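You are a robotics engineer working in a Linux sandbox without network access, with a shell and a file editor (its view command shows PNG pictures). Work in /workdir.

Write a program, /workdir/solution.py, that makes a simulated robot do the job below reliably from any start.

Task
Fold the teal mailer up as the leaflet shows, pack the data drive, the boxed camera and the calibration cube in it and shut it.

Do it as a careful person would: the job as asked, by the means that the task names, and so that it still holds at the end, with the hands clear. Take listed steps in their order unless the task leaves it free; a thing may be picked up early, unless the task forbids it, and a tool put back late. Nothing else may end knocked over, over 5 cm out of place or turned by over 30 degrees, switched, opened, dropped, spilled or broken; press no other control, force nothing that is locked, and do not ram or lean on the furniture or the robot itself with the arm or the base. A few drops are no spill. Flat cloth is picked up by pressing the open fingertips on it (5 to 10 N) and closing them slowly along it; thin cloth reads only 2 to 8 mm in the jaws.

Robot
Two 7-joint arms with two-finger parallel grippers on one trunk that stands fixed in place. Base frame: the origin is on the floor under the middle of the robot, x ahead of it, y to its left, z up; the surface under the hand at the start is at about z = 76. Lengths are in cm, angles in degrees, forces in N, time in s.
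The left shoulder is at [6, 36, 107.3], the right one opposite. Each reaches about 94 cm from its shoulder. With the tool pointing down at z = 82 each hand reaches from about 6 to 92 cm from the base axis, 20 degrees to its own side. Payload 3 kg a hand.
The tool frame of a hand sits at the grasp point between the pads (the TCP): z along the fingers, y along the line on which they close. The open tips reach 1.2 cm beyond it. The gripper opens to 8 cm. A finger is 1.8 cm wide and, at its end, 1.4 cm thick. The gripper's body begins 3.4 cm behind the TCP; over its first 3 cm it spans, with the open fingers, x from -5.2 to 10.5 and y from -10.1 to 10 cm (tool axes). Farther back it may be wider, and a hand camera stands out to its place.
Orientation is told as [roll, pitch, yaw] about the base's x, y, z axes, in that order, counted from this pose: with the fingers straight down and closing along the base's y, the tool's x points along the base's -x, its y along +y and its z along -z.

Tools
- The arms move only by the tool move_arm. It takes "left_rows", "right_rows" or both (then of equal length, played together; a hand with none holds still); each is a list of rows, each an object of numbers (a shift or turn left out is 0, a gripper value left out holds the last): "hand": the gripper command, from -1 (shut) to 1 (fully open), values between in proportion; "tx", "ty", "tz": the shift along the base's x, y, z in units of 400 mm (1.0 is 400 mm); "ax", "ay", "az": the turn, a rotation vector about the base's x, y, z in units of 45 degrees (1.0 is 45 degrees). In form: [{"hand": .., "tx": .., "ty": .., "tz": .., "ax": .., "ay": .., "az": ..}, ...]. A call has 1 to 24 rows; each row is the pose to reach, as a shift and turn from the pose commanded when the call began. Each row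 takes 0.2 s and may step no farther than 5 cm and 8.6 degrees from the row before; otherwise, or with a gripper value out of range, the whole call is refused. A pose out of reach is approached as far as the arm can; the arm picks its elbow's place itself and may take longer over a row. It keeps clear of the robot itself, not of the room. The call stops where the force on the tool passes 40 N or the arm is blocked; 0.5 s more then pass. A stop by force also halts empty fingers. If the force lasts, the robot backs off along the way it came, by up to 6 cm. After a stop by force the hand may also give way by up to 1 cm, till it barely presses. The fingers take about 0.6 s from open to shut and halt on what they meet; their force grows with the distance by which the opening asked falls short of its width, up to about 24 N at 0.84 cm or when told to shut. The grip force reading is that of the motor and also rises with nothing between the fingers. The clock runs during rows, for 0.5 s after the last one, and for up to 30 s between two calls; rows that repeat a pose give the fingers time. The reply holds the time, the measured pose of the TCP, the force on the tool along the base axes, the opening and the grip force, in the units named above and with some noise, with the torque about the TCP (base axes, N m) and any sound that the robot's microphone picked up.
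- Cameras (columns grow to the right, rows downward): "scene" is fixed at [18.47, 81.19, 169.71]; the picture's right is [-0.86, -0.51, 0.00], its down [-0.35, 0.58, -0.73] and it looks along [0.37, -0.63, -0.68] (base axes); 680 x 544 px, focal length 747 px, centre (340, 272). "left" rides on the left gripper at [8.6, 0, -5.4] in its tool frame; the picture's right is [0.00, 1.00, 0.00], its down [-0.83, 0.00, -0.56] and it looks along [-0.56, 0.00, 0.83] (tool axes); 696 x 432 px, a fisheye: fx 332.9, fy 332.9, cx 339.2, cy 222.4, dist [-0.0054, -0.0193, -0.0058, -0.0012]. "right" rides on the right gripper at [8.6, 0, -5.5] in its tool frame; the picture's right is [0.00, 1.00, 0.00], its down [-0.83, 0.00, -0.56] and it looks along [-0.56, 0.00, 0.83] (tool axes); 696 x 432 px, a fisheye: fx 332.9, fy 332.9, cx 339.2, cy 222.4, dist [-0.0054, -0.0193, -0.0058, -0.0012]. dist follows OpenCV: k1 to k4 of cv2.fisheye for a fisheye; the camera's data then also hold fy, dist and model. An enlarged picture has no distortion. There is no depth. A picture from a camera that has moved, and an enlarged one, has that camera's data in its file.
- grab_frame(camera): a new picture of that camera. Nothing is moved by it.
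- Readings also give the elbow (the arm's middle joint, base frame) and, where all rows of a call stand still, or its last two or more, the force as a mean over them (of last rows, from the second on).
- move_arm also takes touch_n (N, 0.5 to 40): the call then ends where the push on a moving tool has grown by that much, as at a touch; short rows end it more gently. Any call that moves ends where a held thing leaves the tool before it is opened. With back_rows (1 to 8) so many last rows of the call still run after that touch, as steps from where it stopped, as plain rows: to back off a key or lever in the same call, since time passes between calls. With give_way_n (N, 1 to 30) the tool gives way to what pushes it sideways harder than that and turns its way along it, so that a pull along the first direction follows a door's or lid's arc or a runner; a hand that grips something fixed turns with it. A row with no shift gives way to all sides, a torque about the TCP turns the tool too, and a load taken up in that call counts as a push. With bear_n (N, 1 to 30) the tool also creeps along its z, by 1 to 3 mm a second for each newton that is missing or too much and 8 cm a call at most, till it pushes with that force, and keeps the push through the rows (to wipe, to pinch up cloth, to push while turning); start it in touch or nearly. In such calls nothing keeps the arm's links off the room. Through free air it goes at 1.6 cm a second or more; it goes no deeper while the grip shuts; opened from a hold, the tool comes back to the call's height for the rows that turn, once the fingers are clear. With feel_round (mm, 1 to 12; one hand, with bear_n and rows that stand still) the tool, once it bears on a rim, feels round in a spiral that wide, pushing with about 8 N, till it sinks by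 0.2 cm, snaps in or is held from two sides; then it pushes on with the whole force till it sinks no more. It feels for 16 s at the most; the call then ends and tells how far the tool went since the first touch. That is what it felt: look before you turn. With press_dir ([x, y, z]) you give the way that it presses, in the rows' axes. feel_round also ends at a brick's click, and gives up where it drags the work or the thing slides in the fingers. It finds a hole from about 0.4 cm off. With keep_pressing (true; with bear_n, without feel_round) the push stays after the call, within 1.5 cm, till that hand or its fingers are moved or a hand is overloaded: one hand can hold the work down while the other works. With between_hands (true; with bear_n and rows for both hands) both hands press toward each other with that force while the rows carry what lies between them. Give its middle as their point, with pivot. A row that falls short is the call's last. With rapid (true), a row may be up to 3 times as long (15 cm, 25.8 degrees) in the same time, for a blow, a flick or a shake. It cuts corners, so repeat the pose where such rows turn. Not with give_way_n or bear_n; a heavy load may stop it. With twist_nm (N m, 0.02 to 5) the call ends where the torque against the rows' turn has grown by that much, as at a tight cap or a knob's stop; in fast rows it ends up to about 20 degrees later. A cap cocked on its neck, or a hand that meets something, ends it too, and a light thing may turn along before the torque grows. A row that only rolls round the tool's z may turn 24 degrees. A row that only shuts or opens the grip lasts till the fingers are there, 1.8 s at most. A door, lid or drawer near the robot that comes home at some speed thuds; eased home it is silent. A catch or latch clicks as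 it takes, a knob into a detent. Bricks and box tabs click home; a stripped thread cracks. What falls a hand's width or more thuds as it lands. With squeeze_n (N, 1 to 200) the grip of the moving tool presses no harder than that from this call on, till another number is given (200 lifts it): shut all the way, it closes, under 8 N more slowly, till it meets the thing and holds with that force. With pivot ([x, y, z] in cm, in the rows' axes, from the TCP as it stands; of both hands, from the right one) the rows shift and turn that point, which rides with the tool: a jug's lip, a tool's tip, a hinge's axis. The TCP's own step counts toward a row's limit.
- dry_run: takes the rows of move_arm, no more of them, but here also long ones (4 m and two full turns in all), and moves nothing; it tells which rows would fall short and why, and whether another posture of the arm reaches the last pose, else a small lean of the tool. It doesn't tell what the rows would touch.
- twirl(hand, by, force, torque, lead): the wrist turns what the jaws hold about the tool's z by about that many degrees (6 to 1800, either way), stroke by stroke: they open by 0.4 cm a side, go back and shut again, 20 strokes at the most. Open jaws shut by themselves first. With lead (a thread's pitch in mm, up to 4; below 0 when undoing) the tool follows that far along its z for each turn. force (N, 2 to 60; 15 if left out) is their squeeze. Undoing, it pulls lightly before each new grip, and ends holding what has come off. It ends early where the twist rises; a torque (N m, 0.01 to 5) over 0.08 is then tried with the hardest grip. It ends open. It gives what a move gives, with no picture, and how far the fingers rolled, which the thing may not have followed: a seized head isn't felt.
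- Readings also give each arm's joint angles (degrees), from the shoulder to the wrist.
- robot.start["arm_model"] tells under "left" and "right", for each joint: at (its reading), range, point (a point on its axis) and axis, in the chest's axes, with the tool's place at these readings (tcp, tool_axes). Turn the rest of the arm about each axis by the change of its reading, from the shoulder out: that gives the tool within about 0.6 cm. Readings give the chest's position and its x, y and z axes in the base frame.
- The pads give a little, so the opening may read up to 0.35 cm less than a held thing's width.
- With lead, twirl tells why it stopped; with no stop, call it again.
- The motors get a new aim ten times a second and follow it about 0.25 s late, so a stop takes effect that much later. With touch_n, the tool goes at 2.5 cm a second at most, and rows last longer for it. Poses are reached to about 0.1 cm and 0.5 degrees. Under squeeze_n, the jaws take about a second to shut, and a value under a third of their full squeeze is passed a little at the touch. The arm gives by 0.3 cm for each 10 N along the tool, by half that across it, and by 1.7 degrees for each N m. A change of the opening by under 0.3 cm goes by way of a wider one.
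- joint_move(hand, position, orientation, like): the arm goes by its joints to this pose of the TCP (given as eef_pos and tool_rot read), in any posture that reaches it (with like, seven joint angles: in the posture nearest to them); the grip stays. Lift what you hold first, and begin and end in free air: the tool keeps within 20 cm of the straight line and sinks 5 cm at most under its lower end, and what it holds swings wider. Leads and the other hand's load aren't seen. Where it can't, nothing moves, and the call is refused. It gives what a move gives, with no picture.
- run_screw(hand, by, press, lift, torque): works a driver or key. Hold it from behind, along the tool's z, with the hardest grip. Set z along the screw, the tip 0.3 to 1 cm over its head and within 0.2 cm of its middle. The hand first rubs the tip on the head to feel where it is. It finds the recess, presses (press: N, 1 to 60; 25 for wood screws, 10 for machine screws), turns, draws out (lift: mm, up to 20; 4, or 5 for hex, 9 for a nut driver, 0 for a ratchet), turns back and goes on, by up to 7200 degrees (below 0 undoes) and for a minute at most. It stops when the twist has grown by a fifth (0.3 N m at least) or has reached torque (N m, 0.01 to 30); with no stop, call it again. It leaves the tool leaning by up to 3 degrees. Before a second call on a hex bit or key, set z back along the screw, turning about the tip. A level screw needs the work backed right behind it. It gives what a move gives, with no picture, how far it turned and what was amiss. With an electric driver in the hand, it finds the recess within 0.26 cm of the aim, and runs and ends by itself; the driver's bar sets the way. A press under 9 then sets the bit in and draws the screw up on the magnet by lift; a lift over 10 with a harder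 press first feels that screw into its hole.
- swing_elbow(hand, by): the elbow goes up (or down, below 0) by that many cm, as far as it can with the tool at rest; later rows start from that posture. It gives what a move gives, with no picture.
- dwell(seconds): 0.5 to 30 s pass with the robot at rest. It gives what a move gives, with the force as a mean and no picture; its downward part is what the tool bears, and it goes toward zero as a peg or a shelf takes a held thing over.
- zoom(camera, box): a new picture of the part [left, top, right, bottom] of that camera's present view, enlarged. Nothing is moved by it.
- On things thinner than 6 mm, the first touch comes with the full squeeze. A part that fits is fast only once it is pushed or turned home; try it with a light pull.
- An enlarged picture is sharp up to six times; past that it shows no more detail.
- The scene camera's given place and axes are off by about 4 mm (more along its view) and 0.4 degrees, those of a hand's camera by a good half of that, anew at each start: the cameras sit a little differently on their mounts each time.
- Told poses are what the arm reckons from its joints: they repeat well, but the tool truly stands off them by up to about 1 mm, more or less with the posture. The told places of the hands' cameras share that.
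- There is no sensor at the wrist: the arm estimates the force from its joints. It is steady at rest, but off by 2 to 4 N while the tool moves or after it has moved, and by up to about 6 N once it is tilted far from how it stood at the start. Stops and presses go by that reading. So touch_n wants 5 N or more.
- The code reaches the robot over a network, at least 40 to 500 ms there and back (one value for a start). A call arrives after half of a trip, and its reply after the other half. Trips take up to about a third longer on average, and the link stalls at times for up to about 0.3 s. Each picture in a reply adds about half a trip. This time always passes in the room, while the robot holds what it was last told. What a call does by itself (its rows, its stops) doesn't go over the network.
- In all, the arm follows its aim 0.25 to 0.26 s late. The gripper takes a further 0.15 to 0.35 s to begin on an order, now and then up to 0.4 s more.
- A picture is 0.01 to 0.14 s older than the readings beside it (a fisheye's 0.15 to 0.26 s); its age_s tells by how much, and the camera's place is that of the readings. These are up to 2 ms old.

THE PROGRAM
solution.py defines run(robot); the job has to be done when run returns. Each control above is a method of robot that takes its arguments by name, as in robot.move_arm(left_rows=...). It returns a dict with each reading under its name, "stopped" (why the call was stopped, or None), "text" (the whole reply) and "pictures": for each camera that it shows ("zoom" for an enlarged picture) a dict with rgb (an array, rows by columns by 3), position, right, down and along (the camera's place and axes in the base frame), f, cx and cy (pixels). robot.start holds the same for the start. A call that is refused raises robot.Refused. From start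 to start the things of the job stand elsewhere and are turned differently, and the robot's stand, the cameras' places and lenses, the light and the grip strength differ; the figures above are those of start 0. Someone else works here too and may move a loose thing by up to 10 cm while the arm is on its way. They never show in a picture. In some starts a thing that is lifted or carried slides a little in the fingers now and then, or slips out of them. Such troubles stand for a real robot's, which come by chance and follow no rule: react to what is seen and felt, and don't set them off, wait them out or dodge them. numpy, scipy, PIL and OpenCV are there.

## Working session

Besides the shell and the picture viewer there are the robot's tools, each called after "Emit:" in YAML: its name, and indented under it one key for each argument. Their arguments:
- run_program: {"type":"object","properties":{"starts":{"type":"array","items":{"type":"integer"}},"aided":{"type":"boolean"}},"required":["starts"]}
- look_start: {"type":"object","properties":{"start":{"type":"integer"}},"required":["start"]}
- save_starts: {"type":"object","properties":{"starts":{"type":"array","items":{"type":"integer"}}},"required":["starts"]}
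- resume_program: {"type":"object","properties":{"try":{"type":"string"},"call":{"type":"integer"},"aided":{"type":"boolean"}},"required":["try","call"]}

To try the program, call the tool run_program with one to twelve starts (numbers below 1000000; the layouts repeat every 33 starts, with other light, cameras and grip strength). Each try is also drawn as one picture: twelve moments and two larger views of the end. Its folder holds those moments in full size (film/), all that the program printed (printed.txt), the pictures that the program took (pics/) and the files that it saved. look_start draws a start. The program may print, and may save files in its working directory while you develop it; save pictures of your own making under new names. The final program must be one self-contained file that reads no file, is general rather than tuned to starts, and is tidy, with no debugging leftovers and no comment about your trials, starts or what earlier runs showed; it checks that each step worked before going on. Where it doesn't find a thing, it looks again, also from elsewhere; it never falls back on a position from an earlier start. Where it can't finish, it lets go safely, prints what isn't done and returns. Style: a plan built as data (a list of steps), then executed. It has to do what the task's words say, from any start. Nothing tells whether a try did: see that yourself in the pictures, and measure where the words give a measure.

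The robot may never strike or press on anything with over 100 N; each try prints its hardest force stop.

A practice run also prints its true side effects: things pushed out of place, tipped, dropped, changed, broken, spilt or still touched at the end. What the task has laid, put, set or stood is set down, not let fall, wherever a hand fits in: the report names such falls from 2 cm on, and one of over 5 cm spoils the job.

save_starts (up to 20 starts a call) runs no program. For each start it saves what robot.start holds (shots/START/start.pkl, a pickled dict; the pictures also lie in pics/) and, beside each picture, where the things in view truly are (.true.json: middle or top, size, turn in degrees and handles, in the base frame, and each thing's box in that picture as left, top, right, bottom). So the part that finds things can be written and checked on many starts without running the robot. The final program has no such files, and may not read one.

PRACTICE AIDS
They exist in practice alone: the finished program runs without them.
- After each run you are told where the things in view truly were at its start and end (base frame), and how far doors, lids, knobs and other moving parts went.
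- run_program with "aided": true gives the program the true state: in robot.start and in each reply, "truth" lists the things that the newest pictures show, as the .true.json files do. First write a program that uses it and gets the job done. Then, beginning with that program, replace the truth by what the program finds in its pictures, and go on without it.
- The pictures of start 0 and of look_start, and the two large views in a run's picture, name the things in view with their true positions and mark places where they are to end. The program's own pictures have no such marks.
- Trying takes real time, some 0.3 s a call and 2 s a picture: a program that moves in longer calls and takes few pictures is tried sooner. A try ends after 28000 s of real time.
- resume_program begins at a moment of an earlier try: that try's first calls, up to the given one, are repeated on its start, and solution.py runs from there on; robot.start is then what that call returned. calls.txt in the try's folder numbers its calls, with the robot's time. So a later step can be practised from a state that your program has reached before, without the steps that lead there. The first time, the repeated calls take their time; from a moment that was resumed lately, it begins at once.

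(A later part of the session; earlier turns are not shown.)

Emit:
run_program:
  starts: [265,279,280,282,283,284,285,286,287,289,290,291]

```text
start 265: the program ran to its end; ended at 764 s after 368 calls; force stops 0; side effects: none; picture: runs/087_start265/film.png
truly, at the start (base frame, cm): teal mailer middle [46.5, 27.2, 76.1], turned -121.0 degrees; data drive middle [60.1, -10.7, 77.3], turned -10.0 degrees; teal mailer inside top [46.8, 27.0, 76.3], turned -121.0 degrees; boxed camera middle [60.8, -3.2, 77.7], turned -3.0 degrees; calibration cube middle [59.4, -17.7, 77.8], turned 6.0 degrees; teal mailer back wall middle [53.9, 22.8, 76.1], turned to -0.0 degrees (shut 90.0, open 0.0); toy eggplant middle [72.2, -19.7, 77.6], turned -81.0 degrees; teal mailer left back ear middle [59.6, 32.8, 76.1], turned to 0.0 degrees (shut 90.0, open 0.0); teal mailer lid middle [61.1, 18.6, 76.1], turned to -0.0 degrees (shut 90.0, open 0.0); teal mailer left outer wall middle [52.7, 37.7, 76.1], turned to -0.0 degrees (shut 90.0, open 0.0); post tray middle [60.1, -10.7, 76.6], turned -6.0 degrees; teal mailer left lid wing middle [66.4, 27.4, 76.1], turned to 0.0 degrees (shut 90.0, open 0.0); teal mailer left wall top middle [54.4, 40.5, 76.1], turned to 0.0 degrees (shut 90.0, open 0.0); toy carrot middle [78.6, -27.9, 78.0], turned -20.0 degrees; teal mailer right back ear middle [47.9, 13.0, 76.1], turned to 0.0 degrees (shut 90.0, open 0.0); teal mailer front wall middle [39.2, 31.6, 76.1], turned to 0.0 degrees (shut 90.0, open 0.0)
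truly, at the end (base frame, cm): teal mailer right wall top middle [52.8, 11.2, 82.0], turned to 86.9 degrees (shut 90.0, open 0.0); teal mailer left wall top middle [52.8, 29.2, 82.0], turned to 87.1 degrees (shut 90.0, open 0.0); teal mailer lid middle [52.8, 20.2, 81.8], turned to 90.7 degrees (shut 90.0, open 0.0); teal mailer right lid wing middle [52.8, 12.1, 79.6], turned to 91.4 degrees (shut 90.0, open 0.0); teal mailer left lid wing middle [52.8, 28.4, 79.6], turned to 91.0 degrees (shut 90.0, open 0.0); teal mailer right inner wall middle [52.8, 11.6, 79.1], turned to 92.3 degrees (shut 90.0, open 0.0); teal mailer right outer wall middle [52.8, 10.9, 79.1], turned to 89.5 degrees (shut 90.0, open 0.0); teal mailer left outer wall middle [52.7, 29.6, 79.1], turned to 89.5 degrees (shut 90.0, open 0.0); teal mailer left inner wall middle [52.8, 28.9, 79.1], turned to 92.2 degrees (shut 90.0, open 0.0); teal mailer back wall middle [58.4, 20.2, 79.1], turned to 91.3 degrees (shut 90.0, open 0.0); teal mailer tuck flap middle [47.4, 20.2, 79.0], turned to 88.9 degrees (shut 90.0, open 0.0); teal mailer front wall middle [47.1, 20.2, 79.0], turned to 88.5 degrees (shut 90.0, open 0.0); post tray middle [60.1, -10.7, 76.6], turned -6.0 degrees
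truly, parts that move: teal mailer back wall turns from 90 (shut) to 0 (open) degrees: -0 at the start, -0 to 148.1 on the way, 91.3 at the end; teal mailer left back ear turns from 90 (shut) to 0 (open) degrees: 0 at the start, -13.2 to 158.6 on the way, 89.5 at the end; teal mailer lid turns from 90 (shut) to 0 (open) degrees: -0 at the start, -2 to 90.8 on the way, 90.7 at the end; teal mailer left outer wall turns from 90 (shut) to 0 (open) degrees: -0 at the start, -0 to 90.6 on the way, 89.5 at the end; teal mailer left lid wing turns from 90 (shut) to 0 (open) degrees: 0 at the start, 0 to 158.5 on the way, 91 at the end; teal mailer left wall top turns from 90 (shut) to 0 (open) degrees: 0 at the start, -0.4 to 88 on the way, 87.1 at the end; teal mailer right back ear turns from 90 (shut) to 0 (open) degrees: 0 at the start, -27.8 to 152.7 on the way, 89.5 at the end; teal mailer front wall turns from 90 (shut) to 0 (open) degrees: 0 at the start, 0 to 143.7 on the way, 88.5 at the end
The mailer is folded, packed and shut.

start 279: the program ran to its end; ended at 870 s after 367 calls; force stops 1, the hardest at 40 N; side effects: none; picture: runs/087_start279/film.png
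truly, at the start (base frame, cm): teal mailer middle [48.9, 12.0, 76.1], turned -89.0 degrees; data drive middle [53.2, -29.2, 77.3], turned 45.0 degrees; teal mailer inside top [49.3, 12.0, 76.3], turned -89.0 degrees; boxed camera middle [47.6, -24.2, 77.7], turned 52.0 degrees; calibration cube middle [58.4, -33.8, 77.8], turned 61.0 degrees; teal mailer back wall middle [57.5, 12.2, 76.1], turned to -0.0 degrees (shut 90.0, open 0.0); teal mailer left back ear middle [57.1, 23.7, 76.1], turned to 0.0 degrees (shut 90.0, open 0.0); teal mailer lid middle [65.9, 12.4, 76.1], turned to -0.0 degrees (shut 90.0, open 0.0); teal mailer left lid wing middle [65.7, 22.7, 76.1], turned to 0.0 degrees (shut 90.0, open 0.0); teal mailer left outer wall middle [48.7, 24.3, 76.1], turned to -0.0 degrees (shut 90.0, open 0.0); post tray middle [53.2, -29.2, 76.6], turned 49.0 degrees; teal mailer right back ear middle [57.6, 0.7, 76.1], turned to 0.0 degrees (shut 90.0, open 0.0); teal mailer left wall top middle [48.6, 27.5, 76.1], turned to 0.0 degrees (shut 90.0, open 0.0); teal mailer right lid wing middle [66.2, 2.1, 76.1], turned to 0.0 degrees (shut 90.0, open 0.0); teal mailer front wall middle [40.4, 11.8, 76.1], turned to 0.0 degrees (shut 90.0, open 0.0); teal mailer right outer wall middle [49.2, -0.2, 76.1], turned to -0.0 degrees (shut 90.0, open 0.0)
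truly, at the end (base frame, cm): teal mailer right wall top middle [49.7, -1.9, 82.0], turned to 84.6 degrees (shut 90.0, open 0.0); teal mailer left wall top middle [49.9, 16.1, 82.0], turned to 84.3 degrees (shut 90.0, open 0.0); teal mailer lid middle [49.9, 7.1, 81.7], turned to 91.1 degrees (shut 90.0, open 0.0); teal mailer right lid wing middle [49.8, -1.0, 79.6], turned to 91.9 degrees (shut 90.0, open 0.0); teal mailer left lid wing middle [49.9, 15.3, 79.6], turned to 90.3 degrees (shut 90.0, open 0.0); teal mailer right inner wall middle [49.8, -1.5, 79.2], turned to 94.6 degrees (shut 90.0, open 0.0); teal mailer right outer wall middle [49.7, -2.2, 79.1], turned to 89.5 degrees (shut 90.0, open 0.0); teal mailer left inner wall middle [49.9, 15.7, 79.2], turned to 94.9 degrees (shut 90.0, open 0.0); teal mailer left outer wall middle [49.9, 16.5, 79.1], turned to 89.6 degrees (shut 90.0, open 0.0); teal mailer back wall middle [55.4, 7.1, 79.1], turned to 91.3 degrees (shut 90.0, open 0.0); teal mailer front wall middle [44.1, 7.2, 79.0], turned to 87.6 degrees (shut 90.0, open 0.0)
truly, parts that move: teal mailer back wall turns from 90 (shut) to 0 (open) degrees: -0 at the start, -0 to 148.2 on the way, 91.3 at the end; teal mailer left back ear turns from 90 (shut) to 0 (open) degrees: 0 at the start, -13.3 to 157.9 on the way, 89.8 at the end; teal mailer lid turns from 90 (shut) to 0 (open) degrees: -0 at the start, -2.2 to 91.1 on the way, 91.1 at the end; teal mailer left lid wing turns from 90 (shut) to 0 (open) degrees: 0 at the start, 0 to 160.7 on the way, 90.3 at the end; teal mailer left outer wall turns from 90 (shut) to 0 (open) degrees: -0 at the start, -0 to 90.6 on the way, 89.6 at the end; teal mailer right back ear turns from 90 (shut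) to 0 (open) degrees: 0 at the start, -27.8 to 152.1 on the way, 89.5 at the end; teal mailer left wall top turns from 90 (shut) to 0 (open) degrees: 0 at the start, -0.4 to 84.6 on the way, 84.3 at the end; teal mailer right lid wing turns from 90 (shut) to 0 (open) degrees: 0 at the start, 0 to 158.7 on the way, 91.9 at the end
fold the right back ear in: stopped in row 5 (left hand): the force on the tool passed its limit at 40 N (the readings are from after the stop); the commanded pose is now the measured one
The mailer is folded, packed and shut.

start 280: the program ran to its end; ended at 736 s after 352 calls; force stops 0; side effects: none; picture: runs/087_start280/film.png
truly, at the start (base frame, cm): teal mailer middle [59.6, 7.4, 76.1], turned -98.0 degrees; data drive middle [61.7, -27.6, 77.3], turned 85.0 degrees; teal mailer inside top [60.0, 7.4, 76.3], turned -98.0 degrees; boxed camera middle [54.2, -27.4, 77.7], turned 92.0 degrees; calibration cube middle [68.7, -27.8, 77.8], turned 101.0 degrees; post tray middle [61.7, -27.6, 76.6], turned 89.0 degrees; teal mailer left outer wall middle [61.2, 19.6, 76.1], turned to -0.0 degrees (shut 90.0, open 0.0); teal mailer left wall top middle [61.6, 22.8, 76.1], turned to 0.0 degrees (shut 90.0, open 0.0); teal mailer left back ear middle [69.4, 17.7, 76.1], turned to 0.0 degrees (shut 90.0, open 0.0); teal mailer left front ear middle [52.8, 19.9, 76.1], turned to -0.0 degrees (shut 90.0, open 0.0); teal mailer left inner wall middle [62.1, 25.9, 76.1], turned to 0.0 degrees (shut 90.0, open 0.0); teal mailer back wall middle [68.1, 6.3, 76.1], turned to -0.0 degrees (shut 90.0, open 0.0); teal mailer front wall middle [51.1, 8.6, 76.1], turned to 0.0 degrees (shut 90.0, open 0.0); teal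 mailer left lid wing middle [77.8, 15.4, 76.1], turned to 0.0 degrees (shut 90.0, open 0.0); teal mailer lid middle [76.4, 5.2, 76.1], turned to -0.0 degrees (shut 90.0, open 0.0); teal mailer right outer wall middle [58.0, -4.7, 76.1], turned to -0.0 degrees (shut 90.0, open 0.0)
truly, at the end (base frame, cm): teal mailer left wall top middle [53.5, 18.1, 82.0], turned to 83.6 degrees (shut 90.0, open 0.0); teal mailer right wall top middle [53.1, 0.0, 82.0], turned to 87.3 degrees (shut 90.0, open 0.0); teal mailer lid middle [53.3, 9.0, 81.8], turned to 90.3 degrees (shut 90.0, open 0.0); teal mailer right lid wing middle [53.1, 0.9, 79.7], turned to 91.3 degrees (shut 90.0, open 0.0); teal mailer left lid wing middle [53.4, 17.2, 79.7], turned to 90.2 degrees (shut 90.0, open 0.0); teal mailer left inner wall middle [53.5, 17.7, 79.2], turned to 95.7 degrees (shut 90.0, open 0.0); teal mailer right inner wall middle [53.1, 0.4, 79.1], turned to 91.9 degrees (shut 90.0, open 0.0); teal mailer left outer wall middle [53.5, 18.4, 79.1], turned to 89.6 degrees (shut 90.0, open 0.0); teal mailer right outer wall middle [53.1, -0.3, 79.1], turned to 89.5 degrees (shut 90.0, open 0.0); teal mailer back wall middle [58.9, 8.9, 79.1], turned to 91.3 degrees (shut 90.0, open 0.0); teal mailer tuck flap middle [47.9, 9.2, 79.1], turned to 89.2 degrees (shut 90.0, open 0.0); teal mailer front wall middle [47.5, 9.2, 79.0], turned to 87.9 degrees (shut 90.0, open 0.0)
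truly, parts that move: teal mailer left outer wall turns from 90 (shut) to 0 (open) degrees: -0 at the start, -0 to 90.6 on the way, 89.6 at the end; teal mailer left wall top turns from 90 (shut) to 0 (open) degrees: 0 at the start, -0.4 to 83.6 on the way, 83.6 at the end; teal mailer left back ear turns from 90 (shut) to 0 (open) degrees: 0 at the start, -13 to 158.8 on the way, 89.5 at the end; teal mailer left front ear turns from 90 (shut) to 0 (open) degrees: -0 at the start, -20.2 to 162.6 on the way, 89.8 at the end; teal mailer left inner wall turns from 90 (shut) to 0 (open) degrees: 0 at the start, 0 to 109.5 on the way, 95.7 at the end; teal mailer back wall turns from 90 (shut) to 0 (open) degrees: -0 at the start, -0 to 147.8 on the way, 91.3 at the end; teal mailer front wall turns from 90 (shut) to 0 (open) degrees: 0 at the start, 0 to 145.4 on the way, 87.9 at the end; teal mailer left lid wing turns from 90 (shut) to 0 (open) degrees: 0 at the start, 0 to 159.9 on the way, 90.2 at the end
The mailer is folded, packed and shut.

start 282: the program ran to its end; ended at 754 s after 372 calls; force stops 0; side effects: none; picture: runs/087_start282/film.png
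truly, at the start (base frame, cm): teal mailer middle [56.1, 12.0, 76.1], turned -90.0 degrees; data drive middle [63.6, -21.1, 77.3], turned 74.0 degrees; teal mailer inside top [56.5, 12.0, 76.3], turned -90.0 degrees; boxed camera middle [56.2, -19.6, 77.7], turned 81.0 degrees; calibration cube middle [70.4, -22.6, 77.8], turned 90.0 degrees; post tray middle [63.6, -21.1, 76.6], turned 78.0 degrees; teal mailer right inner wall middle [56.2, -6.7, 76.1], turned to 0.0 degrees (shut 90.0, open 0.0); teal mailer left outer wall middle [56.1, 24.2, 76.1], turned to -0.0 degrees (shut 90.0, open 0.0); teal mailer left back ear middle [64.5, 23.5, 76.1], turned to 0.0 degrees (shut 90.0, open 0.0); teal mailer left wall top middle [56.0, 27.4, 76.1], turned to 0.0 degrees (shut 90.0, open 0.0); teal mailer back wall middle [64.7, 12.0, 76.1], turned to -0.0 degrees (shut 90.0, open 0.0); teal mailer right wall top middle [56.2, -3.5, 76.1], turned to 0.0 degrees (shut 90.0, open 0.0); teal mailer left front ear middle [47.6, 23.4, 76.1], turned to -0.0 degrees (shut 90.0, open 0.0); teal mailer left inner wall middle [56.0, 30.6, 76.1], turned to 0.0 degrees (shut 90.0, open 0.0); teal mailer front wall middle [47.6, 11.9, 76.1], turned to 0.0 degrees (shut 90.0, open 0.0); teal mailer left lid wing middle [73.1, 22.4, 76.1], turned to 0.0 degrees (shut 90.0, open 0.0)
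truly, at the end (base frame, cm): teal mailer right wall top middle [53.0, -0.2, 82.0], turned to 83.7 degrees (shut 90.0, open 0.0); teal mailer left wall top middle [53.2, 17.8, 82.0], turned to 86.4 degrees (shut 90.0, open 0.0); teal mailer lid middle [53.2, 8.8, 81.7], turned to 91.1 degrees (shut 90.0, open 0.0); teal mailer right lid wing middle [53.1, 0.6, 79.6], turned to 89.7 degrees (shut 90.0, open 0.0); teal mailer left lid wing middle [53.2, 17.0, 79.6], turned to 90.4 degrees (shut 90.0, open 0.0); teal mailer right inner wall middle [53.0, 0.1, 79.2], turned to 95.5 degrees (shut 90.0, open 0.0); teal mailer left inner wall middle [53.2, 17.4, 79.1], turned to 92.8 degrees (shut 90.0, open 0.0); teal mailer right outer wall middle [53.0, -0.6, 79.1], turned to 89.5 degrees (shut 90.0, open 0.0); teal mailer left outer wall middle [53.2, 18.1, 79.1], turned to 89.5 degrees (shut 90.0, open 0.0); teal mailer back wall middle [58.7, 8.7, 79.1], turned to 91.3 degrees (shut 90.0, open 0.0); teal mailer front wall middle [47.4, 8.8, 79.0], turned to 88.8 degrees (shut 90.0, open 0.0); teal mailer tuck flap middle [47.7, 8.8, 78.9], turned to 88.5 degrees (shut 90.0, open 0.0); post tray middle [63.6, -21.1, 76.6], turned 78.0 degrees
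truly, parts that move: teal mailer right inner wall turns from 90 (shut) to 0 (open) degrees: 0 at the start, 0 to 107.3 on the way, 95.5 at the end; teal mailer left outer wall turns from 90 (shut) to 0 (open) degrees: -0 at the start, -0 to 90.6 on the way, 89.5 at the end; teal mailer left back ear turns from 90 (shut) to 0 (open) degrees: 0 at the start, -11.8 to 158.7 on the way, 89.7 at the end; teal mailer left wall top turns from 90 (shut) to 0 (open) degrees: 0 at the start, -0.4 to 87.8 on the way, 86.4 at the end; teal mailer back wall turns from 90 (shut) to 0 (open) degrees: -0 at the start, -0 to 146.9 on the way, 91.3 at the end; teal mailer right wall top turns from 90 (shut) to 0 (open) degrees: 0 at the start, -0.5 to 83.7 on the way, 83.7 at the end; teal mailer left front ear turns from 90 (shut) to 0 (open) degrees: -0 at the start, -29 to 159.8 on the way, 89.8 at the end; teal mailer left inner wall turns from 90 (shut) to 0 (open) degrees: 0 at the start, 0 to 110.2 on the way, 92.8 at the end
The mailer is folded, packed and shut.

start 283: the program ran to its end; ended at 744 s after 372 calls; force stops 0; side effects: none; picture: runs/087_start283/film.png
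truly, at the start (base frame, cm): teal mailer middle [51.5, 9.3, 76.1], turned -121.0 degrees; data drive middle [53.1, -32.0, 77.3], turned 22.0 degrees; teal mailer inside top [51.9, 9.1, 76.3], turned -121.0 degrees; boxed camera middle [49.8, -25.3, 77.7], turned 29.0 degrees; calibration cube middle [56.2, -38.3, 77.8], turned 38.0 degrees; teal mailer left back ear middle [64.6, 14.9, 76.1], turned to 0.0 degrees (shut 90.0, open 0.0); teal mailer left lid wing middle [71.5, 9.6, 76.1], turned to 0.0 degrees (shut 90.0, open 0.0); teal mailer left outer wall middle [57.8, 19.9, 76.1], turned to -0.0 degrees (shut 90.0, open 0.0); teal mailer left wall top middle [59.4, 22.7, 76.1], turned to 0.0 degrees (shut 90.0, open 0.0); teal mailer left inner wall middle [61.0, 25.4, 76.1], turned to 0.0 degrees (shut 90.0, open 0.0); post tray middle [53.1, -32.0, 76.6], turned 26.0 degrees; teal mailer back wall middle [58.9, 5.0, 76.1], turned to -0.0 degrees (shut 90.0, open 0.0); teal mailer lid middle [66.1, 0.7, 76.1], turned to -0.0 degrees (shut 90.0, open 0.0); teal mailer left front ear middle [50.1, 23.5, 76.1], turned to -0.0 degrees (shut 90.0, open 0.0); teal mailer tuck flap middle [73.1, -3.4, 76.1], turned to -0.0 degrees (shut 90.0, open 0.0); teal mailer front wall middle [44.2, 13.7, 76.1], turned to 0.0 degrees (shut 90.0, open 0.0)
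truly, at the end (base frame, cm): teal mailer right wall top middle [51.4, -1.3, 82.0], turned to 84.0 degrees (shut 90.0, open 0.0); teal mailer left wall top middle [52.0, 16.8, 82.0], turned to 88.2 degrees (shut 90.0, open 0.0); teal mailer lid middle [51.7, 7.8, 81.7], turned to 91.1 degrees (shut 90.0, open 0.0); teal mailer right lid wing middle [51.4, -0.4, 79.6], turned to 91.2 degrees (shut 90.0, open 0.0); teal mailer left lid wing middle [51.9, 15.9, 79.6], turned to 90.6 degrees (shut 90.0, open 0.0); teal mailer right inner wall middle [51.4, -0.9, 79.2], turned to 95.2 degrees (shut 90.0, open 0.0); teal mailer right outer wall middle [51.4, -1.6, 79.1], turned to 89.5 degrees (shut 90.0, open 0.0); teal mailer left outer wall middle [52.0, 17.1, 79.1], turned to 89.5 degrees (shut 90.0, open 0.0); teal mailer left inner wall middle [51.9, 16.4, 79.1], turned to 91.1 degrees (shut 90.0, open 0.0); teal mailer back wall middle [57.2, 7.6, 79.1], turned to 91.3 degrees (shut 90.0, open 0.0); teal mailer tuck flap middle [46.3, 7.9, 78.9], turned to 88.4 degrees (shut 90.0, open 0.0); teal mailer front wall middle [45.9, 7.9, 79.0], turned to 87.6 degrees (shut 90.0, open 0.0)
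truly, parts that move: teal mailer left back ear turns from 90 (shut) to 0 (open) degrees: 0 at the start, -13.3 to 157 on the way, 89.5 at the end; teal mailer left lid wing turns from 90 (shut) to 0 (open) degrees: 0 at the start, 0 to 159.1 on the way, 90.6 at the end; teal mailer left outer wall turns from 90 (shut) to 0 (open) degrees: -0 at the start, -0 to 90.5 on the way, 89.5 at the end; teal mailer left wall top turns from 90 (shut) to 0 (open) degrees: 0 at the start, -0.4 to 89.6 on the way, 88.2 at the end; teal mailer left inner wall turns from 90 (shut) to 0 (open) degrees: 0 at the start, 0 to 106.4 on the way, 91.1 at the end; teal mailer back wall turns from 90 (shut) to 0 (open) degrees: -0 at the start, -0 to 148.1 on the way, 91.3 at the end; teal mailer lid turns from 90 (shut) to 0 (open) degrees: -0 at the start, -2.5 to 91.1 on the way, 91.1 at the end; teal mailer left front ear turns from 90 (shut) to 0 (open) degrees: -0 at the start, -15.7 to 159.5 on the way, 89.7 at the end
fold the right side wall over and lock it: the side wall is not between the jaws
The mailer is folded, packed and shut.

start 284: the program ran to its end; ended at 731 s after 360 calls; force stops 0; side effects: none; picture: runs/087_start284/film.png
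truly, at the start (base frame, cm): teal mailer middle [56.1, 10.7, 76.1], turned -95.0 degrees; data drive middle [59.5, -36.1, 77.3], turned -159.0 degrees; teal mailer inside top [56.5, 10.6, 76.3], turned -95.0 degrees; boxed camera middle [62.7, -42.9, 77.7], turned -152.0 degrees; calibration cube middle [56.6, -29.7, 77.8], turned -143.0 degrees; teal mailer front wall middle [47.6, 11.4, 76.1], turned to 0.0 degrees (shut 90.0, open 0.0); teal mailer right front ear middle [46.7, -0.1, 76.1], turned to -0.0 degrees (shut 90.0, open 0.0); teal mailer right outer wall middle [55.1, -1.5, 76.1], turned to -0.0 degrees (shut 90.0, open 0.0); teal mailer right wall top middle [54.8, -4.8, 76.1], turned to 0.0 degrees (shut 90.0, open 0.0); teal mailer left front ear middle [48.6, 22.8, 76.1], turned to -0.0 degrees (shut 90.0, open 0.0); teal mailer right inner wall middle [54.6, -7.9, 76.1], turned to 0.0 degrees (shut 90.0, open 0.0); teal mailer back wall middle [64.6, 10.0, 76.1], turned to -0.0 degrees (shut 90.0, open 0.0); teal mailer left outer wall middle [57.0, 22.9, 76.1], turned to -0.0 degrees (shut 90.0, open 0.0); teal mailer right back ear middle [63.5, -1.5, 76.1], turned to 0.0 degrees (shut 90.0, open 0.0); teal mailer left wall top middle [57.3, 26.1, 76.1], turned to 0.0 degrees (shut 90.0, open 0.0); teal mailer left back ear middle [65.4, 21.4, 76.1], turned to 0.0 degrees (shut 90.0, open 0.0)
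truly, at the end (base frame, cm): teal mailer right wall top middle [53.5, 0.0, 82.0], turned to 81.9 degrees (shut 90.0, open 0.0); teal mailer left wall top middle [54.1, 18.1, 82.0], turned to 84.5 degrees (shut 90.0, open 0.0); teal mailer lid middle [53.8, 9.1, 81.7], turned to 91.1 degrees (shut 90.0, open 0.0); teal mailer right lid wing middle [53.6, 0.9, 79.6], turned to 91.3 degrees (shut 90.0, open 0.0); teal mailer left lid wing middle [54.1, 17.2, 79.6], turned to 90.8 degrees (shut 90.0, open 0.0); teal mailer right inner wall middle [53.5, 0.4, 79.2], turned to 97.3 degrees (shut 90.0, open 0.0); teal mailer right outer wall middle [53.5, -0.3, 79.1], turned to 89.6 degrees (shut 90.0, open 0.0); teal mailer left inner wall middle [54.1, 17.7, 79.2], turned to 94.7 degrees (shut 90.0, open 0.0); teal mailer left outer wall middle [54.1, 18.4, 79.1], turned to 89.6 degrees (shut 90.0, open 0.0); teal mailer back wall middle [59.4, 8.9, 79.1], turned to 91.3 degrees (shut 90.0, open 0.0); teal mailer tuck flap middle [48.4, 9.2, 78.9], turned to 88.4 degrees (shut 90.0, open 0.0); teal mailer front wall middle [48.1, 9.2, 79.0], turned to 87.8 degrees (shut 90.0, open 0.0)
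truly, parts that move: teal mailer front wall turns from 90 (shut) to 0 (open) degrees: 0 at the start, 0 to 143.7 on the way, 87.8 at the end; teal mailer right front ear turns from 90 (shut) to 0 (open) degrees: -0 at the start, -16.1 to 160.2 on the way, 89.5 at the end; teal mailer right outer wall turns from 90 (shut) to 0 (open) degrees: -0 at the start, -0.1 to 90.5 on the way, 89.6 at the end; teal mailer right wall top turns from 90 (shut) to 0 (open) degrees: 0 at the start, -0.4 to 82.6 on the way, 81.9 at the end; teal mailer left front ear turns from 90 (shut) to 0 (open) degrees: -0 at the start, -16.1 to 159.8 on the way, 89.8 at the end; teal mailer right inner wall turns from 90 (shut) to 0 (open) degrees: 0 at the start, 0 to 109.1 on the way, 97.3 at the end; teal mailer back wall turns from 90 (shut) to 0 (open) degrees: -0 at the start, -0 to 148 on the way, 91.3 at the end; teal mailer left outer wall turns from 90 (shut) to 0 (open) degrees: -0 at the start, -0 to 90.6 on the way, 89.6 at the end
The mailer is folded, packed and shut.

start 285: the program ran to its end; ended at 864 s after 438 calls; force stops 0; side effects: none; picture: runs/087_start285/film.png
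truly, at the start (base frame, cm): teal mailer middle [64.0, 31.9, 76.1], turned -56.0 degrees; data drive middle [62.9, -11.2, 77.3], turned -166.0 degrees; teal mailer inside top [64.3, 32.2, 76.3], turned -56.0 degrees; boxed camera middle [65.2, -18.4, 77.7], turned -159.0 degrees; calibration cube middle [60.7, -4.6, 77.8], turned -150.0 degrees; teal mailer front wall middle [56.9, 27.2, 76.1], turned to 0.0 degrees (shut 90.0, open 0.0); post tray middle [62.9, -11.2, 76.6], turned -162.0 degrees; teal mailer left outer wall middle [57.1, 42.1, 76.1], turned to -0.0 degrees (shut 90.0, open 0.0); teal mailer left front ear middle [50.6, 36.7, 76.1], turned to -0.0 degrees (shut 90.0, open 0.0); teal mailer back wall middle [71.1, 36.8, 76.1], turned to -0.0 degrees (shut 90.0, open 0.0); teal mailer left wall top middle [55.3, 44.8, 76.1], turned to 0.0 degrees (shut 90.0, open 0.0); teal mailer left back ear middle [64.5, 46.2, 76.1], turned to 0.0 degrees (shut 90.0, open 0.0); teal mailer left inner wall middle [53.5, 47.4, 76.1], turned to 0.0 degrees (shut 90.0, open 0.0); teal mailer right front ear middle [63.5, 17.7, 76.1], turned to -0.0 degrees (shut 90.0, open 0.0); teal mailer right outer wall middle [70.9, 21.8, 76.1], turned to -0.0 degrees (shut 90.0, open 0.0); teal mailer right back ear middle [77.4, 27.2, 76.1], turned to 0.0 degrees (shut 90.0, open 0.0)
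truly, at the end (base frame, cm): teal mailer right wall top middle [54.9, 11.9, 82.0], turned to 83.2 degrees (shut 90.0, open 0.0); teal mailer left wall top middle [54.7, 29.9, 82.0], turned to 86.6 degrees (shut 90.0, open 0.0); teal mailer lid middle [54.8, 20.9, 81.7], turned to 91.0 degrees (shut 90.0, open 0.0); teal mailer right lid wing middle [54.9, 12.7, 79.6], turned to 90.0 degrees (shut 90.0, open 0.0); teal mailer left lid wing middle [54.8, 29.1, 79.6], turned to 90.3 degrees (shut 90.0, open 0.0); teal mailer right inner wall middle [54.9, 12.3, 79.2], turned to 96.1 degrees (shut 90.0, open 0.0); teal mailer right outer wall middle [54.9, 11.6, 79.1], turned to 89.6 degrees (shut 90.0, open 0.0); teal mailer left inner wall middle [54.7, 29.6, 79.1], turned to 92.6 degrees (shut 90.0, open 0.0); teal mailer left outer wall middle [54.7, 30.3, 79.1], turned to 89.5 degrees (shut 90.0, open 0.0); teal mailer back wall middle [60.4, 21.0, 79.1], turned to 91.3 degrees (shut 90.0, open 0.0); teal mailer front wall middle [49.1, 20.9, 79.0], turned to 88.6 degrees (shut 90.0, open 0.0); post tray middle [62.9, -11.2, 76.6], turned -162.0 degrees
truly, parts that move: teal mailer front wall turns from 90 (shut) to 0 (open) degrees: 0 at the start, 0 to 143.6 on the way, 88.6 at the end; teal mailer left outer wall turns from 90 (shut) to 0 (open) degrees: -0 at the start, -0.2 to 90.6 on the way, 89.5 at the end; teal mailer left front ear turns from 90 (shut) to 0 (open) degrees: -0 at the start, -15.8 to 161.1 on the way, 89.5 at the end; teal mailer back wall turns from 90 (shut) to 0 (open) degrees: -0 at the start, -0.1 to 148.1 on the way, 91.3 at the end; teal mailer left wall top turns from 90 (shut) to 0 (open) degrees: 0 at the start, -0.4 to 87.6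 on the way, 86.6 at the end; teal mailer left back ear turns from 90 (shut) to 0 (open) degrees: 0 at the start, -13.2 to 159.1 on the way, 89.5 at the end; teal mailer left inner wall turns from 90 (shut) to 0 (open) degrees: 0 at the start, 0 to 109 on the way, 92.6 at the end; teal mailer right front ear turns from 90 (shut) to 0 (open) degrees: -0 at the start, -15.8 to 158.4 on the way, 89.6 at the end
fold the right side wall over and lock it: the side wall is not between the jaws
The mailer is folded, packed and shut.

start 286: the program ran to its end; ended at 825 s after 364 calls; force stops 0; side effects: none; picture: runs/087_start286/film.png
truly, at the start (base frame, cm): teal mailer middle [45.3, 26.3, 76.1], turned -105.0 degrees; data drive middle [58.6, -3.6, 77.3], turned -89.0 degrees; teal mailer inside top [45.7, 26.2, 76.3], turned -105.0 degrees; boxed camera middle [66.1, -3.0, 77.7], turned -82.0 degrees; calibration cube middle [51.6, -4.2, 77.8], turned -73.0 degrees; teal mailer left outer wall middle [48.6, 38.1, 76.1], turned to -0.0 degrees (shut 90.0, open 0.0); teal mailer left wall top middle [49.5, 41.2, 76.1], turned to 0.0 degrees (shut 90.0, open 0.0); teal mailer left front ear middle [40.3, 39.6, 76.1], turned to -0.0 degrees (shut 90.0, open 0.0); teal mailer left inner wall middle [50.3, 44.3, 76.1], turned to 0.0 degrees (shut 90.0, open 0.0); post tray middle [58.6, -3.6, 76.6], turned -85.0 degrees; teal mailer left back ear middle [56.5, 35.1, 76.1], turned to 0.0 degrees (shut 90.0, open 0.0); teal mailer front wall middle [37.1, 28.5, 76.1], turned to 0.0 degrees (shut 90.0, open 0.0); teal mailer back wall middle [53.6, 24.0, 76.1], turned to -0.0 degrees (shut 90.0, open 0.0); teal mailer left lid wing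 middle [64.5, 31.7, 76.1], turned to 0.0 degrees (shut 90.0, open 0.0); toy eggplant middle [72.2, -19.7, 77.6], turned -81.0 degrees; teal mailer lid middle [61.7, 21.8, 76.1], turned to -0.0 degrees (shut 90.0, open 0.0)
truly, at the end (base frame, cm): teal mailer left wall top middle [52.3, 35.1, 82.0], turned to 86.4 degrees (shut 90.0, open 0.0); teal mailer right wall top middle [51.5, 17.1, 82.0], turned to 84.6 degrees (shut 90.0, open 0.0); teal mailer lid middle [51.9, 26.1, 81.7], turned to 90.8 degrees (shut 90.0, open 0.0); teal mailer left lid wing middle [52.3, 34.2, 79.6], turned to 91.9 degrees (shut 90.0, open 0.0); teal mailer right lid wing middle [51.5, 18.0, 79.6], turned to 91.8 degrees (shut 90.0, open 0.0); teal mailer left inner wall middle [52.3, 34.7, 79.1], turned to 92.8 degrees (shut 90.0, open 0.0); teal mailer left outer wall middle [52.3, 35.4, 79.1], turned to 89.5 degrees (shut 90.0, open 0.0); teal mailer right inner wall middle [51.5, 17.5, 79.2], turned to 94.6 degrees (shut 90.0, open 0.0); teal mailer right outer wall middle [51.4, 16.7, 79.1], turned to 89.5 degrees (shut 90.0, open 0.0); teal mailer back wall middle [57.4, 25.8, 79.1], turned to 91.3 degrees (shut 90.0, open 0.0); teal mailer tuck flap middle [46.5, 26.3, 79.0], turned to 88.7 degrees (shut 90.0, open 0.0); teal mailer front wall middle [46.1, 26.4, 79.0], turned to 88.3 degrees (shut 90.0, open 0.0); post tray middle [58.6, -3.6, 76.6], turned -85.0 degrees
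truly, parts that move: teal mailer left outer wall turns from 90 (shut) to 0 (open) degrees: -0 at the start, -0 to 90.5 on the way, 89.5 at the end; teal mailer left wall top turns from 90 (shut) to 0 (open) degrees: 0 at the start, -0.4 to 86.8 on the way, 86.4 at the end; teal mailer left front ear turns from 90 (shut) to 0 (open) degrees: -0 at the start, -10 to 158.9 on the way, 89.5 at the end; teal mailer left inner wall turns from 90 (shut) to 0 (open) degrees: 0 at the start, 0 to 103.9 on the way, 92.8 at the end; teal mailer left back ear turns from 90 (shut) to 0 (open) degrees: 0 at the start, -13.5 to 158.4 on the way, 89.5 at the end; teal mailer front wall turns from 90 (shut) to 0 (open) degrees: 0 at the start, -0.1 to 141.2 on the way, 88.3 at the end; teal mailer back wall turns from 90 (shut) to 0 (open) degrees: -0 at the start, -0 to 148.3 on the way, 91.3 at the end; teal mailer left lid wing turns from 90 (shut) to 0 (open) degrees: 0 at the start, 0 to 158.7 on the way, 91.9 at the end
The mailer is folded, packed and shut.

start 287: the program ran to its end; ended at 803 s after 349 calls; force stops 0; side effects: none; picture: runs/087_start287/film.png
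truly, at the start (base frame, cm): teal mailer middle [48.2, 8.5, 76.1], turned -120.0 degrees; data drive middle [52.2, -28.6, 77.3], turned -156.0 degrees; teal mailer inside top [48.6, 8.3, 76.3], turned -120.0 degrees; boxed camera middle [55.7, -35.2, 77.7], turned -149.0 degrees; calibration cube middle [48.9, -22.5, 77.8], turned -140.0 degrees; post tray middle [52.2, -28.6, 76.6], turned -152.0 degrees; teal mailer right front ear middle [35.1, 2.9, 76.1], turned to -0.0 degrees (shut 90.0, open 0.0); teal mailer front wall middle [40.9, 12.8, 76.1], turned to 0.0 degrees (shut 90.0, open 0.0); teal mailer right outer wall middle [42.0, -2.0, 76.1], turned to -0.0 degrees (shut 90.0, open 0.0); teal mailer right wall top middle [40.4, -4.8, 76.1], turned to 0.0 degrees (shut 90.0, open 0.0); teal mailer right inner wall middle [38.8, -7.6, 76.1], turned to 0.0 degrees (shut 90.0, open 0.0); teal mailer right back ear middle [49.6, -5.6, 76.1], turned to 0.0 degrees (shut 90.0, open 0.0); teal mailer back wall middle [55.6, 4.2, 76.1], turned to -0.0 degrees (shut 90.0, open 0.0); teal mailer left front ear middle [46.8, 22.7, 76.1], turned to -0.0 degrees (shut 90.0, open 0.0); teal mailer left outer wall middle [54.4, 19.1, 76.1], turned to -0.0 degrees (shut 90.0, open 0.0); toy eggplant middle [72.2, -34.7, 77.6], turned -81.0 degrees
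truly, at the end (base frame, cm): teal mailer right wall top middle [49.3, 3.9, 82.0], turned to 81.5 degrees (shut 90.0, open 0.0); teal mailer left wall top middle [49.9, 21.9, 82.0], turned to 84.0 degrees (shut 90.0, open 0.0); teal mailer lid middle [49.6, 12.9, 81.7], turned to 91.1 degrees (shut 90.0, open 0.0); teal mailer right lid wing middle [49.3, 4.8, 79.6], turned to 91.8 degrees (shut 90.0, open 0.0); teal mailer left lid wing middle [49.9, 21.1, 79.6], turned to 90.8 degrees (shut 90.0, open 0.0); teal mailer right inner wall middle [49.3, 4.3, 79.2], turned to 97.8 degrees (shut 90.0, open 0.0); teal mailer right outer wall middle [49.3, 3.6, 79.1], turned to 89.6 degrees (shut 90.0, open 0.0); teal mailer left inner wall middle [49.8, 21.6, 79.2], turned to 95.2 degrees (shut 90.0, open 0.0); teal mailer left outer wall middle [49.9, 22.3, 79.1], turned to 89.6 degrees (shut 90.0, open 0.0); teal mailer back wall middle [55.1, 12.7, 79.1], turned to 91.3 degrees (shut 90.0, open 0.0); teal mailer tuck flap middle [44.2, 13.1, 78.9], turned to 88.4 degrees (shut 90.0, open 0.0); teal mailer front wall middle [43.8, 13.1, 79.0], turned to 88.0 degrees (shut 90.0, open 0.0)
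truly, parts that move: teal mailer right front ear turns from 90 (shut) to 0 (open) degrees: -0 at the start, -20.6 to 160.9 on the way, 89.5 at the end; teal mailer front wall turns from 90 (shut) to 0 (open) degrees: 0 at the start, 0 to 145.5 on the way, 88 at the end; teal mailer right outer wall turns from 90 (shut) to 0 (open) degrees: -0 at the start, -0.3 to 90.5 on the way, 89.6 at the end; teal mailer right wall top turns from 90 (shut) to 0 (open) degrees: 0 at the start, -0.4 to 82.1 on the way, 81.5 at the end; teal mailer right inner wall turns from 90 (shut) to 0 (open) degrees: 0 at the start, 0 to 110.6 on the way, 97.8 at the end; teal mailer right back ear turns from 90 (shut) to 0 (open) degrees: 0 at the start, -27.8 to 153 on the way, 89.5 at the end; teal mailer back wall turns from 90 (shut) to 0 (open) degrees: -0 at the start, -0 to 147.9 on the way, 91.3 at the end; teal mailer left front ear turns from 90 (shut) to 0 (open) degrees: -0 at the start, -20.6 to 160 on the way, 89.7 at the end
The mailer is folded, packed and shut.

start 289: the program ran to its end; ended at 707 s after 354 calls; force stops 0; side effects: none; picture: runs/087_start289/film.png
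truly, at the start (base frame, cm): teal mailer middle [52.8, 12.7, 76.1], turned -126.0 degrees; data drive middle [60.4, -23.1, 77.3], turned 170.0 degrees; teal mailer inside top [53.1, 12.4, 76.3], turned -126.0 degrees; boxed camera middle [59.7, -30.6, 77.7], turned 177.0 degrees; calibration cube middle [61.2, -16.1, 77.8], turned -174.0 degrees; post tray middle [60.4, -23.1, 76.6], turned 174.0 degrees; teal mailer front wall middle [45.8, 17.6, 76.1], turned to 0.0 degrees (shut 90.0, open 0.0); teal mailer left outer wall middle [59.9, 22.6, 76.1], turned to -0.0 degrees (shut 90.0, open 0.0); teal mailer left front ear middle [52.6, 26.9, 76.1], turned to -0.0 degrees (shut 90.0, open 0.0); teal mailer back wall middle [59.7, 7.7, 76.1], turned to -0.0 degrees (shut 90.0, open 0.0); teal mailer left wall top middle [61.8, 25.3, 76.1], turned to 0.0 degrees (shut 90.0, open 0.0); teal mailer left back ear middle [66.3, 17.1, 76.1], turned to 0.0 degrees (shut 90.0, open 0.0); teal mailer left inner wall middle [63.6, 27.8, 76.1], turned to 0.0 degrees (shut 90.0, open 0.0); teal mailer right outer wall middle [45.6, 2.7, 76.1], turned to -0.0 degrees (shut 90.0, open 0.0); teal mailer right front ear middle [39.2, 8.2, 76.1], turned to -0.0 degrees (shut 90.0, open 0.0); teal mailer right back ear middle [52.9, -1.6, 76.1], turned to 0.0 degrees (shut 90.0, open 0.0)
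truly, at the end (base frame, cm): teal mailer right wall top middle [54.3, 3.0, 82.0], turned to 82.2 degrees (shut 90.0, open 0.0); teal mailer left wall top middle [53.9, 21.0, 82.0], turned to 84.2 degrees (shut 90.0, open 0.0); teal mailer lid middle [54.1, 12.0, 81.8], turned to 90.6 degrees (shut 90.0, open 0.0); teal mailer right lid wing middle [54.3, 3.9, 79.6], turned to 91.1 degrees (shut 90.0, open 0.0); teal mailer left lid wing middle [53.9, 20.2, 79.6], turned to 90.8 degrees (shut 90.0, open 0.0); teal mailer right inner wall middle [54.3, 3.4, 79.2], turned to 97.1 degrees (shut 90.0, open 0.0); teal mailer right outer wall middle [54.3, 2.7, 79.1], turned to 89.6 degrees (shut 90.0, open 0.0); teal mailer left inner wall middle [53.9, 20.7, 79.2], turned to 95.1 degrees (shut 90.0, open 0.0); teal mailer left outer wall middle [53.9, 21.4, 79.1], turned to 89.6 degrees (shut 90.0, open 0.0); teal mailer back wall middle [59.7, 12.1, 79.1], turned to 91.3 degrees (shut 90.0, open 0.0); teal mailer tuck flap middle [48.7, 11.9, 79.0], turned to 88.9 degrees (shut 90.0, open 0.0); teal mailer front wall middle [48.4, 11.9, 79.0], turned to 88.2 degrees (shut 90.0, open 0.0); post tray middle [60.4, -23.1, 76.6], turned 174.0 degrees
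truly, parts that move: teal mailer front wall turns from 90 (shut) to 0 (open) degrees: 0 at the start, 0 to 146 on the way, 88.2 at the end; teal mailer left outer wall turns from 90 (shut) to 0 (open) degrees: -0 at the start, -0 to 90.6 on the way, 89.6 at the end; teal mailer left front ear turns from 90 (shut) to 0 (open) degrees: -0 at the start, -22 to 160.4 on the way, 89.8 at the end; teal mailer back wall turns from 90 (shut) to 0 (open) degrees: -0 at the start, -0 to 146.9 on the way, 91.3 at the end; teal mailer left wall top turns from 90 (shut) to 0 (open) degrees: 0 at the start, -0.4 to 84.2 on the way, 84.2 at the end; teal mailer left back ear turns from 90 (shut) to 0 (open) degrees: 0 at the start, -11.5 to 158.4 on the way, 89.7 at the end; teal mailer left inner wall turns from 90 (shut) to 0 (open) degrees: 0 at the start, 0 to 106.1 on the way, 95.1 at the end; teal mailer right outer wall turns from 90 (shut) to 0 (open) degrees: -0 at the start, -0.4 to 90.5 on the way, 89.6 at the end
The mailer is folded, packed and shut.

start 290: the program ran to its end; ended at 759 s after 350 calls; force stops 0; side effects: none; picture: runs/087_start290/film.png
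truly, at the start (base frame, cm): teal mailer middle [58.4, 5.3, 76.1], turned -105.0 degrees; data drive middle [64.3, -27.0, 77.3], turned 20.0 degrees; teal mailer inside top [58.8, 5.2, 76.3], turned -105.0 degrees; boxed camera middle [61.3, -20.2, 77.7], turned 27.0 degrees; calibration cube middle [67.1, -33.4, 77.8], turned 36.0 degrees; post tray middle [64.3, -27.0, 76.6], turned 24.0 degrees; teal mailer right inner wall middle [53.4, -12.7, 76.1], turned to 0.0 degrees (shut 90.0, open 0.0); teal mailer left outer wall middle [61.7, 17.1, 76.1], turned to -0.0 degrees (shut 90.0, open 0.0); teal mailer left back ear middle [69.6, 14.1, 76.1], turned to 0.0 degrees (shut 90.0, open 0.0); teal mailer left wall top middle [62.5, 20.2, 76.1], turned to 0.0 degrees (shut 90.0, open 0.0); teal mailer back wall middle [66.7, 3.0, 76.1], turned to -0.0 degrees (shut 90.0, open 0.0); teal mailer left inner wall middle [63.4, 23.3, 76.1], turned to 0.0 degrees (shut 90.0, open 0.0); teal mailer right wall top middle [54.3, -9.7, 76.1], turned to 0.0 degrees (shut 90.0, open 0.0); teal mailer left front ear middle [53.4, 18.6, 76.1], turned to -0.0 degrees (shut 90.0, open 0.0); teal mailer front wall middle [50.2, 7.5, 76.1], turned to 0.0 degrees (shut 90.0, open 0.0); teal mailer left lid wing middle [77.6, 10.7, 76.1], turned to 0.0 degrees (shut 90.0, open 0.0)
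truly, at the end (base frame, cm): teal mailer right wall top middle [54.0, -0.1, 82.0], turned to 81.9 degrees (shut 90.0, open 0.0); teal mailer left wall top middle [53.8, 17.9, 82.0], turned to 86.5 degrees (shut 90.0, open 0.0); teal mailer lid middle [53.9, 8.9, 81.7], turned to 91.1 degrees (shut 90.0, open 0.0); teal mailer right lid wing middle [54.0, 0.7, 79.6], turned to 91.4 degrees (shut 90.0, open 0.0); teal mailer left lid wing middle [53.8, 17.0, 79.6], turned to 91.8 degrees (shut 90.0, open 0.0); teal mailer right inner wall middle [54.0, 0.2, 79.2], turned to 97.3 degrees (shut 90.0, open 0.0); teal mailer right outer wall middle [54.0, -0.5, 79.1], turned to 89.6 degrees (shut 90.0, open 0.0); teal mailer left inner wall middle [53.8, 17.5, 79.1], turned to 92.7 degrees (shut 90.0, open 0.0); teal mailer left outer wall middle [53.8, 18.2, 79.1], turned to 89.6 degrees (shut 90.0, open 0.0); teal mailer back wall middle [59.5, 9.0, 79.1], turned to 91.3 degrees (shut 90.0, open 0.0); teal mailer tuck flap middle [48.5, 8.8, 78.9], turned to 88.4 degrees (shut 90.0, open 0.0); teal mailer front wall middle [48.1, 8.8, 79.0], turned to 87.9 degrees (shut 90.0, open 0.0)
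truly, parts that move: teal mailer right inner wall turns from 90 (shut) to 0 (open) degrees: 0 at the start, -1.1 to 107.8 on the way, 97.3 at the end; teal mailer left outer wall turns from 90 (shut) to 0 (open) degrees: -0 at the start, -0 to 90.6 on the way, 89.6 at the end; teal mailer left back ear turns from 90 (shut) to 0 (open) degrees: 0 at the start, -13.2 to 157.8 on the way, 90 at the end; teal mailer left wall top turns from 90 (shut) to 0 (open) degrees: 0 at the start, -0.4 to 86.7 on the way, 86.5 at the end; teal mailer back wall turns from 90 (shut) to 0 (open) degrees: -0 at the start, -0 to 148.1 on the way, 91.3 at the end; teal mailer left inner wall turns from 90 (shut) to 0 (open) degrees: 0 at the start, 0 to 104.4 on the way, 92.7 at the end; teal mailer right wall top turns from 90 (shut) to 0 (open) degrees: 0 at the start, -1.4 to 82.5 on the way, 81.9 at the end; teal mailer left front ear turns from 90 (shut) to 0 (open) degrees: -0 at the start, -13.1 to 161.1 on the way, 89.9 at the end
The mailer is folded, packed and shut.

start 291: the program ran to its end; ended at 725 s after 353 calls; force stops 0; side effects: none; picture: runs/087_start291/film.png
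truly, at the start (base frame, cm): teal mailer middle [52.3, 6.0, 76.1], turned -109.0 degrees; data drive middle [52.9, -28.5, 77.3], turned 118.0 degrees; teal mailer inside top [52.7, 5.9, 76.3], turned -109.0 degrees; boxed camera middle [46.5, -32.5, 77.7], turned 125.0 degrees; calibration cube middle [58.8, -24.7, 77.8], turned 134.0 degrees; teal mailer front wall middle [44.3, 8.9, 76.1], turned to 0.0 degrees (shut 90.0, open 0.0); teal mailer right front ear middle [40.6, -2.0, 76.1], turned to -0.0 degrees (shut 90.0, open 0.0); teal mailer right outer wall middle [48.2, -5.5, 76.1], turned to -0.0 degrees (shut 90.0, open 0.0); teal mailer left front ear middle [48.2, 19.7, 76.1], turned to -0.0 degrees (shut 90.0, open 0.0); teal mailer back wall middle [60.4, 3.2, 76.1], turned to -0.0 degrees (shut 90.0, open 0.0); teal mailer left outer wall middle [56.4, 17.6, 76.1], turned to -0.0 degrees (shut 90.0, open 0.0); teal mailer right wall top middle [47.2, -8.6, 76.1], turned to 0.0 degrees (shut 90.0, open 0.0); teal mailer left wall top middle [57.5, 20.6, 76.1], turned to 0.0 degrees (shut 90.0, open 0.0); teal mailer right back ear middle [56.4, -7.6, 76.1], turned to 0.0 degrees (shut 90.0, open 0.0); teal mailer left back ear middle [64.1, 14.1, 76.1], turned to 0.0 degrees (shut 90.0, open 0.0); teal mailer right inner wall middle [46.1, -11.6, 76.1], turned to 0.0 degrees (shut 90.0, open 0.0)
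truly, at the end (base frame, cm): teal mailer right wall top middle [52.1, -0.6, 82.0], turned to 83.4 degrees (shut 90.0, open 0.0); teal mailer left wall top middle [52.7, 17.4, 82.0], turned to 82.6 degrees (shut 90.0, open 0.0); teal mailer lid middle [52.5, 8.4, 81.7], turned to 91.1 degrees (shut 90.0, open 0.0); teal mailer right lid wing middle [52.2, 0.2, 79.6], turned to 90.1 degrees (shut 90.0, open 0.0); teal mailer left lid wing middle [52.7, 16.5, 79.6], turned to 92.1 degrees (shut 90.0, open 0.0); teal mailer right inner wall middle [52.2, -0.2, 79.2], turned to 95.9 degrees (shut 90.0, open 0.0); teal mailer right outer wall middle [52.1, -0.9, 79.1], turned to 89.5 degrees (shut 90.0, open 0.0); teal mailer left inner wall middle [52.7, 17.1, 79.2], turned to 96.6 degrees (shut 90.0, open 0.0); teal mailer left outer wall middle [52.8, 17.8, 79.1], turned to 89.6 degrees (shut 90.0, open 0.0); teal mailer back wall middle [58.0, 8.2, 79.1], turned to 91.3 degrees (shut 90.0, open 0.0); teal mailer tuck flap middle [47.1, 8.6, 78.9], turned to 88.4 degrees (shut 90.0, open 0.0); teal mailer front wall middle [46.7, 8.6, 79.0], turned to 88.0 degrees (shut 90.0, open 0.0)
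truly, parts that move: teal mailer front wall turns from 90 (shut) to 0 (open) degrees: 0 at the start, 0 to 138.4 on the way, 88 at the end; teal mailer right front ear turns from 90 (shut) to 0 (open) degrees: -0 at the start, -5.2 to 159.7 on the way, 89.5 at the end; teal mailer right outer wall turns from 90 (shut) to 0 (open) degrees: -0 at the start, -0 to 90.5 on the way, 89.5 at the end; teal mailer left front ear turns from 90 (shut) to 0 (open) degrees: -0 at the start, -5.2 to 160.9 on the way, 89.8 at the end; teal mailer back wall turns from 90 (shut) to 0 (open) degrees: -0 at the start, -0 to 149.5 on the way, 91.3 at the end; teal mailer left outer wall turns from 90 (shut) to 0 (open) degrees: -0 at the start, -0 to 90.6 on the way, 89.6 at the end; teal mailer right wall top turns from 90 (shut) to 0 (open) degrees: 0 at the start, -0.5 to 83.4 on the way, 83.4 at the end; teal mailer left wall top turns from 90 (shut) to 0 (open) degrees: 0 at the start, -0.4 to 82.6 on the way, 82.6 at the end
The mailer is folded, packed and shut.
```

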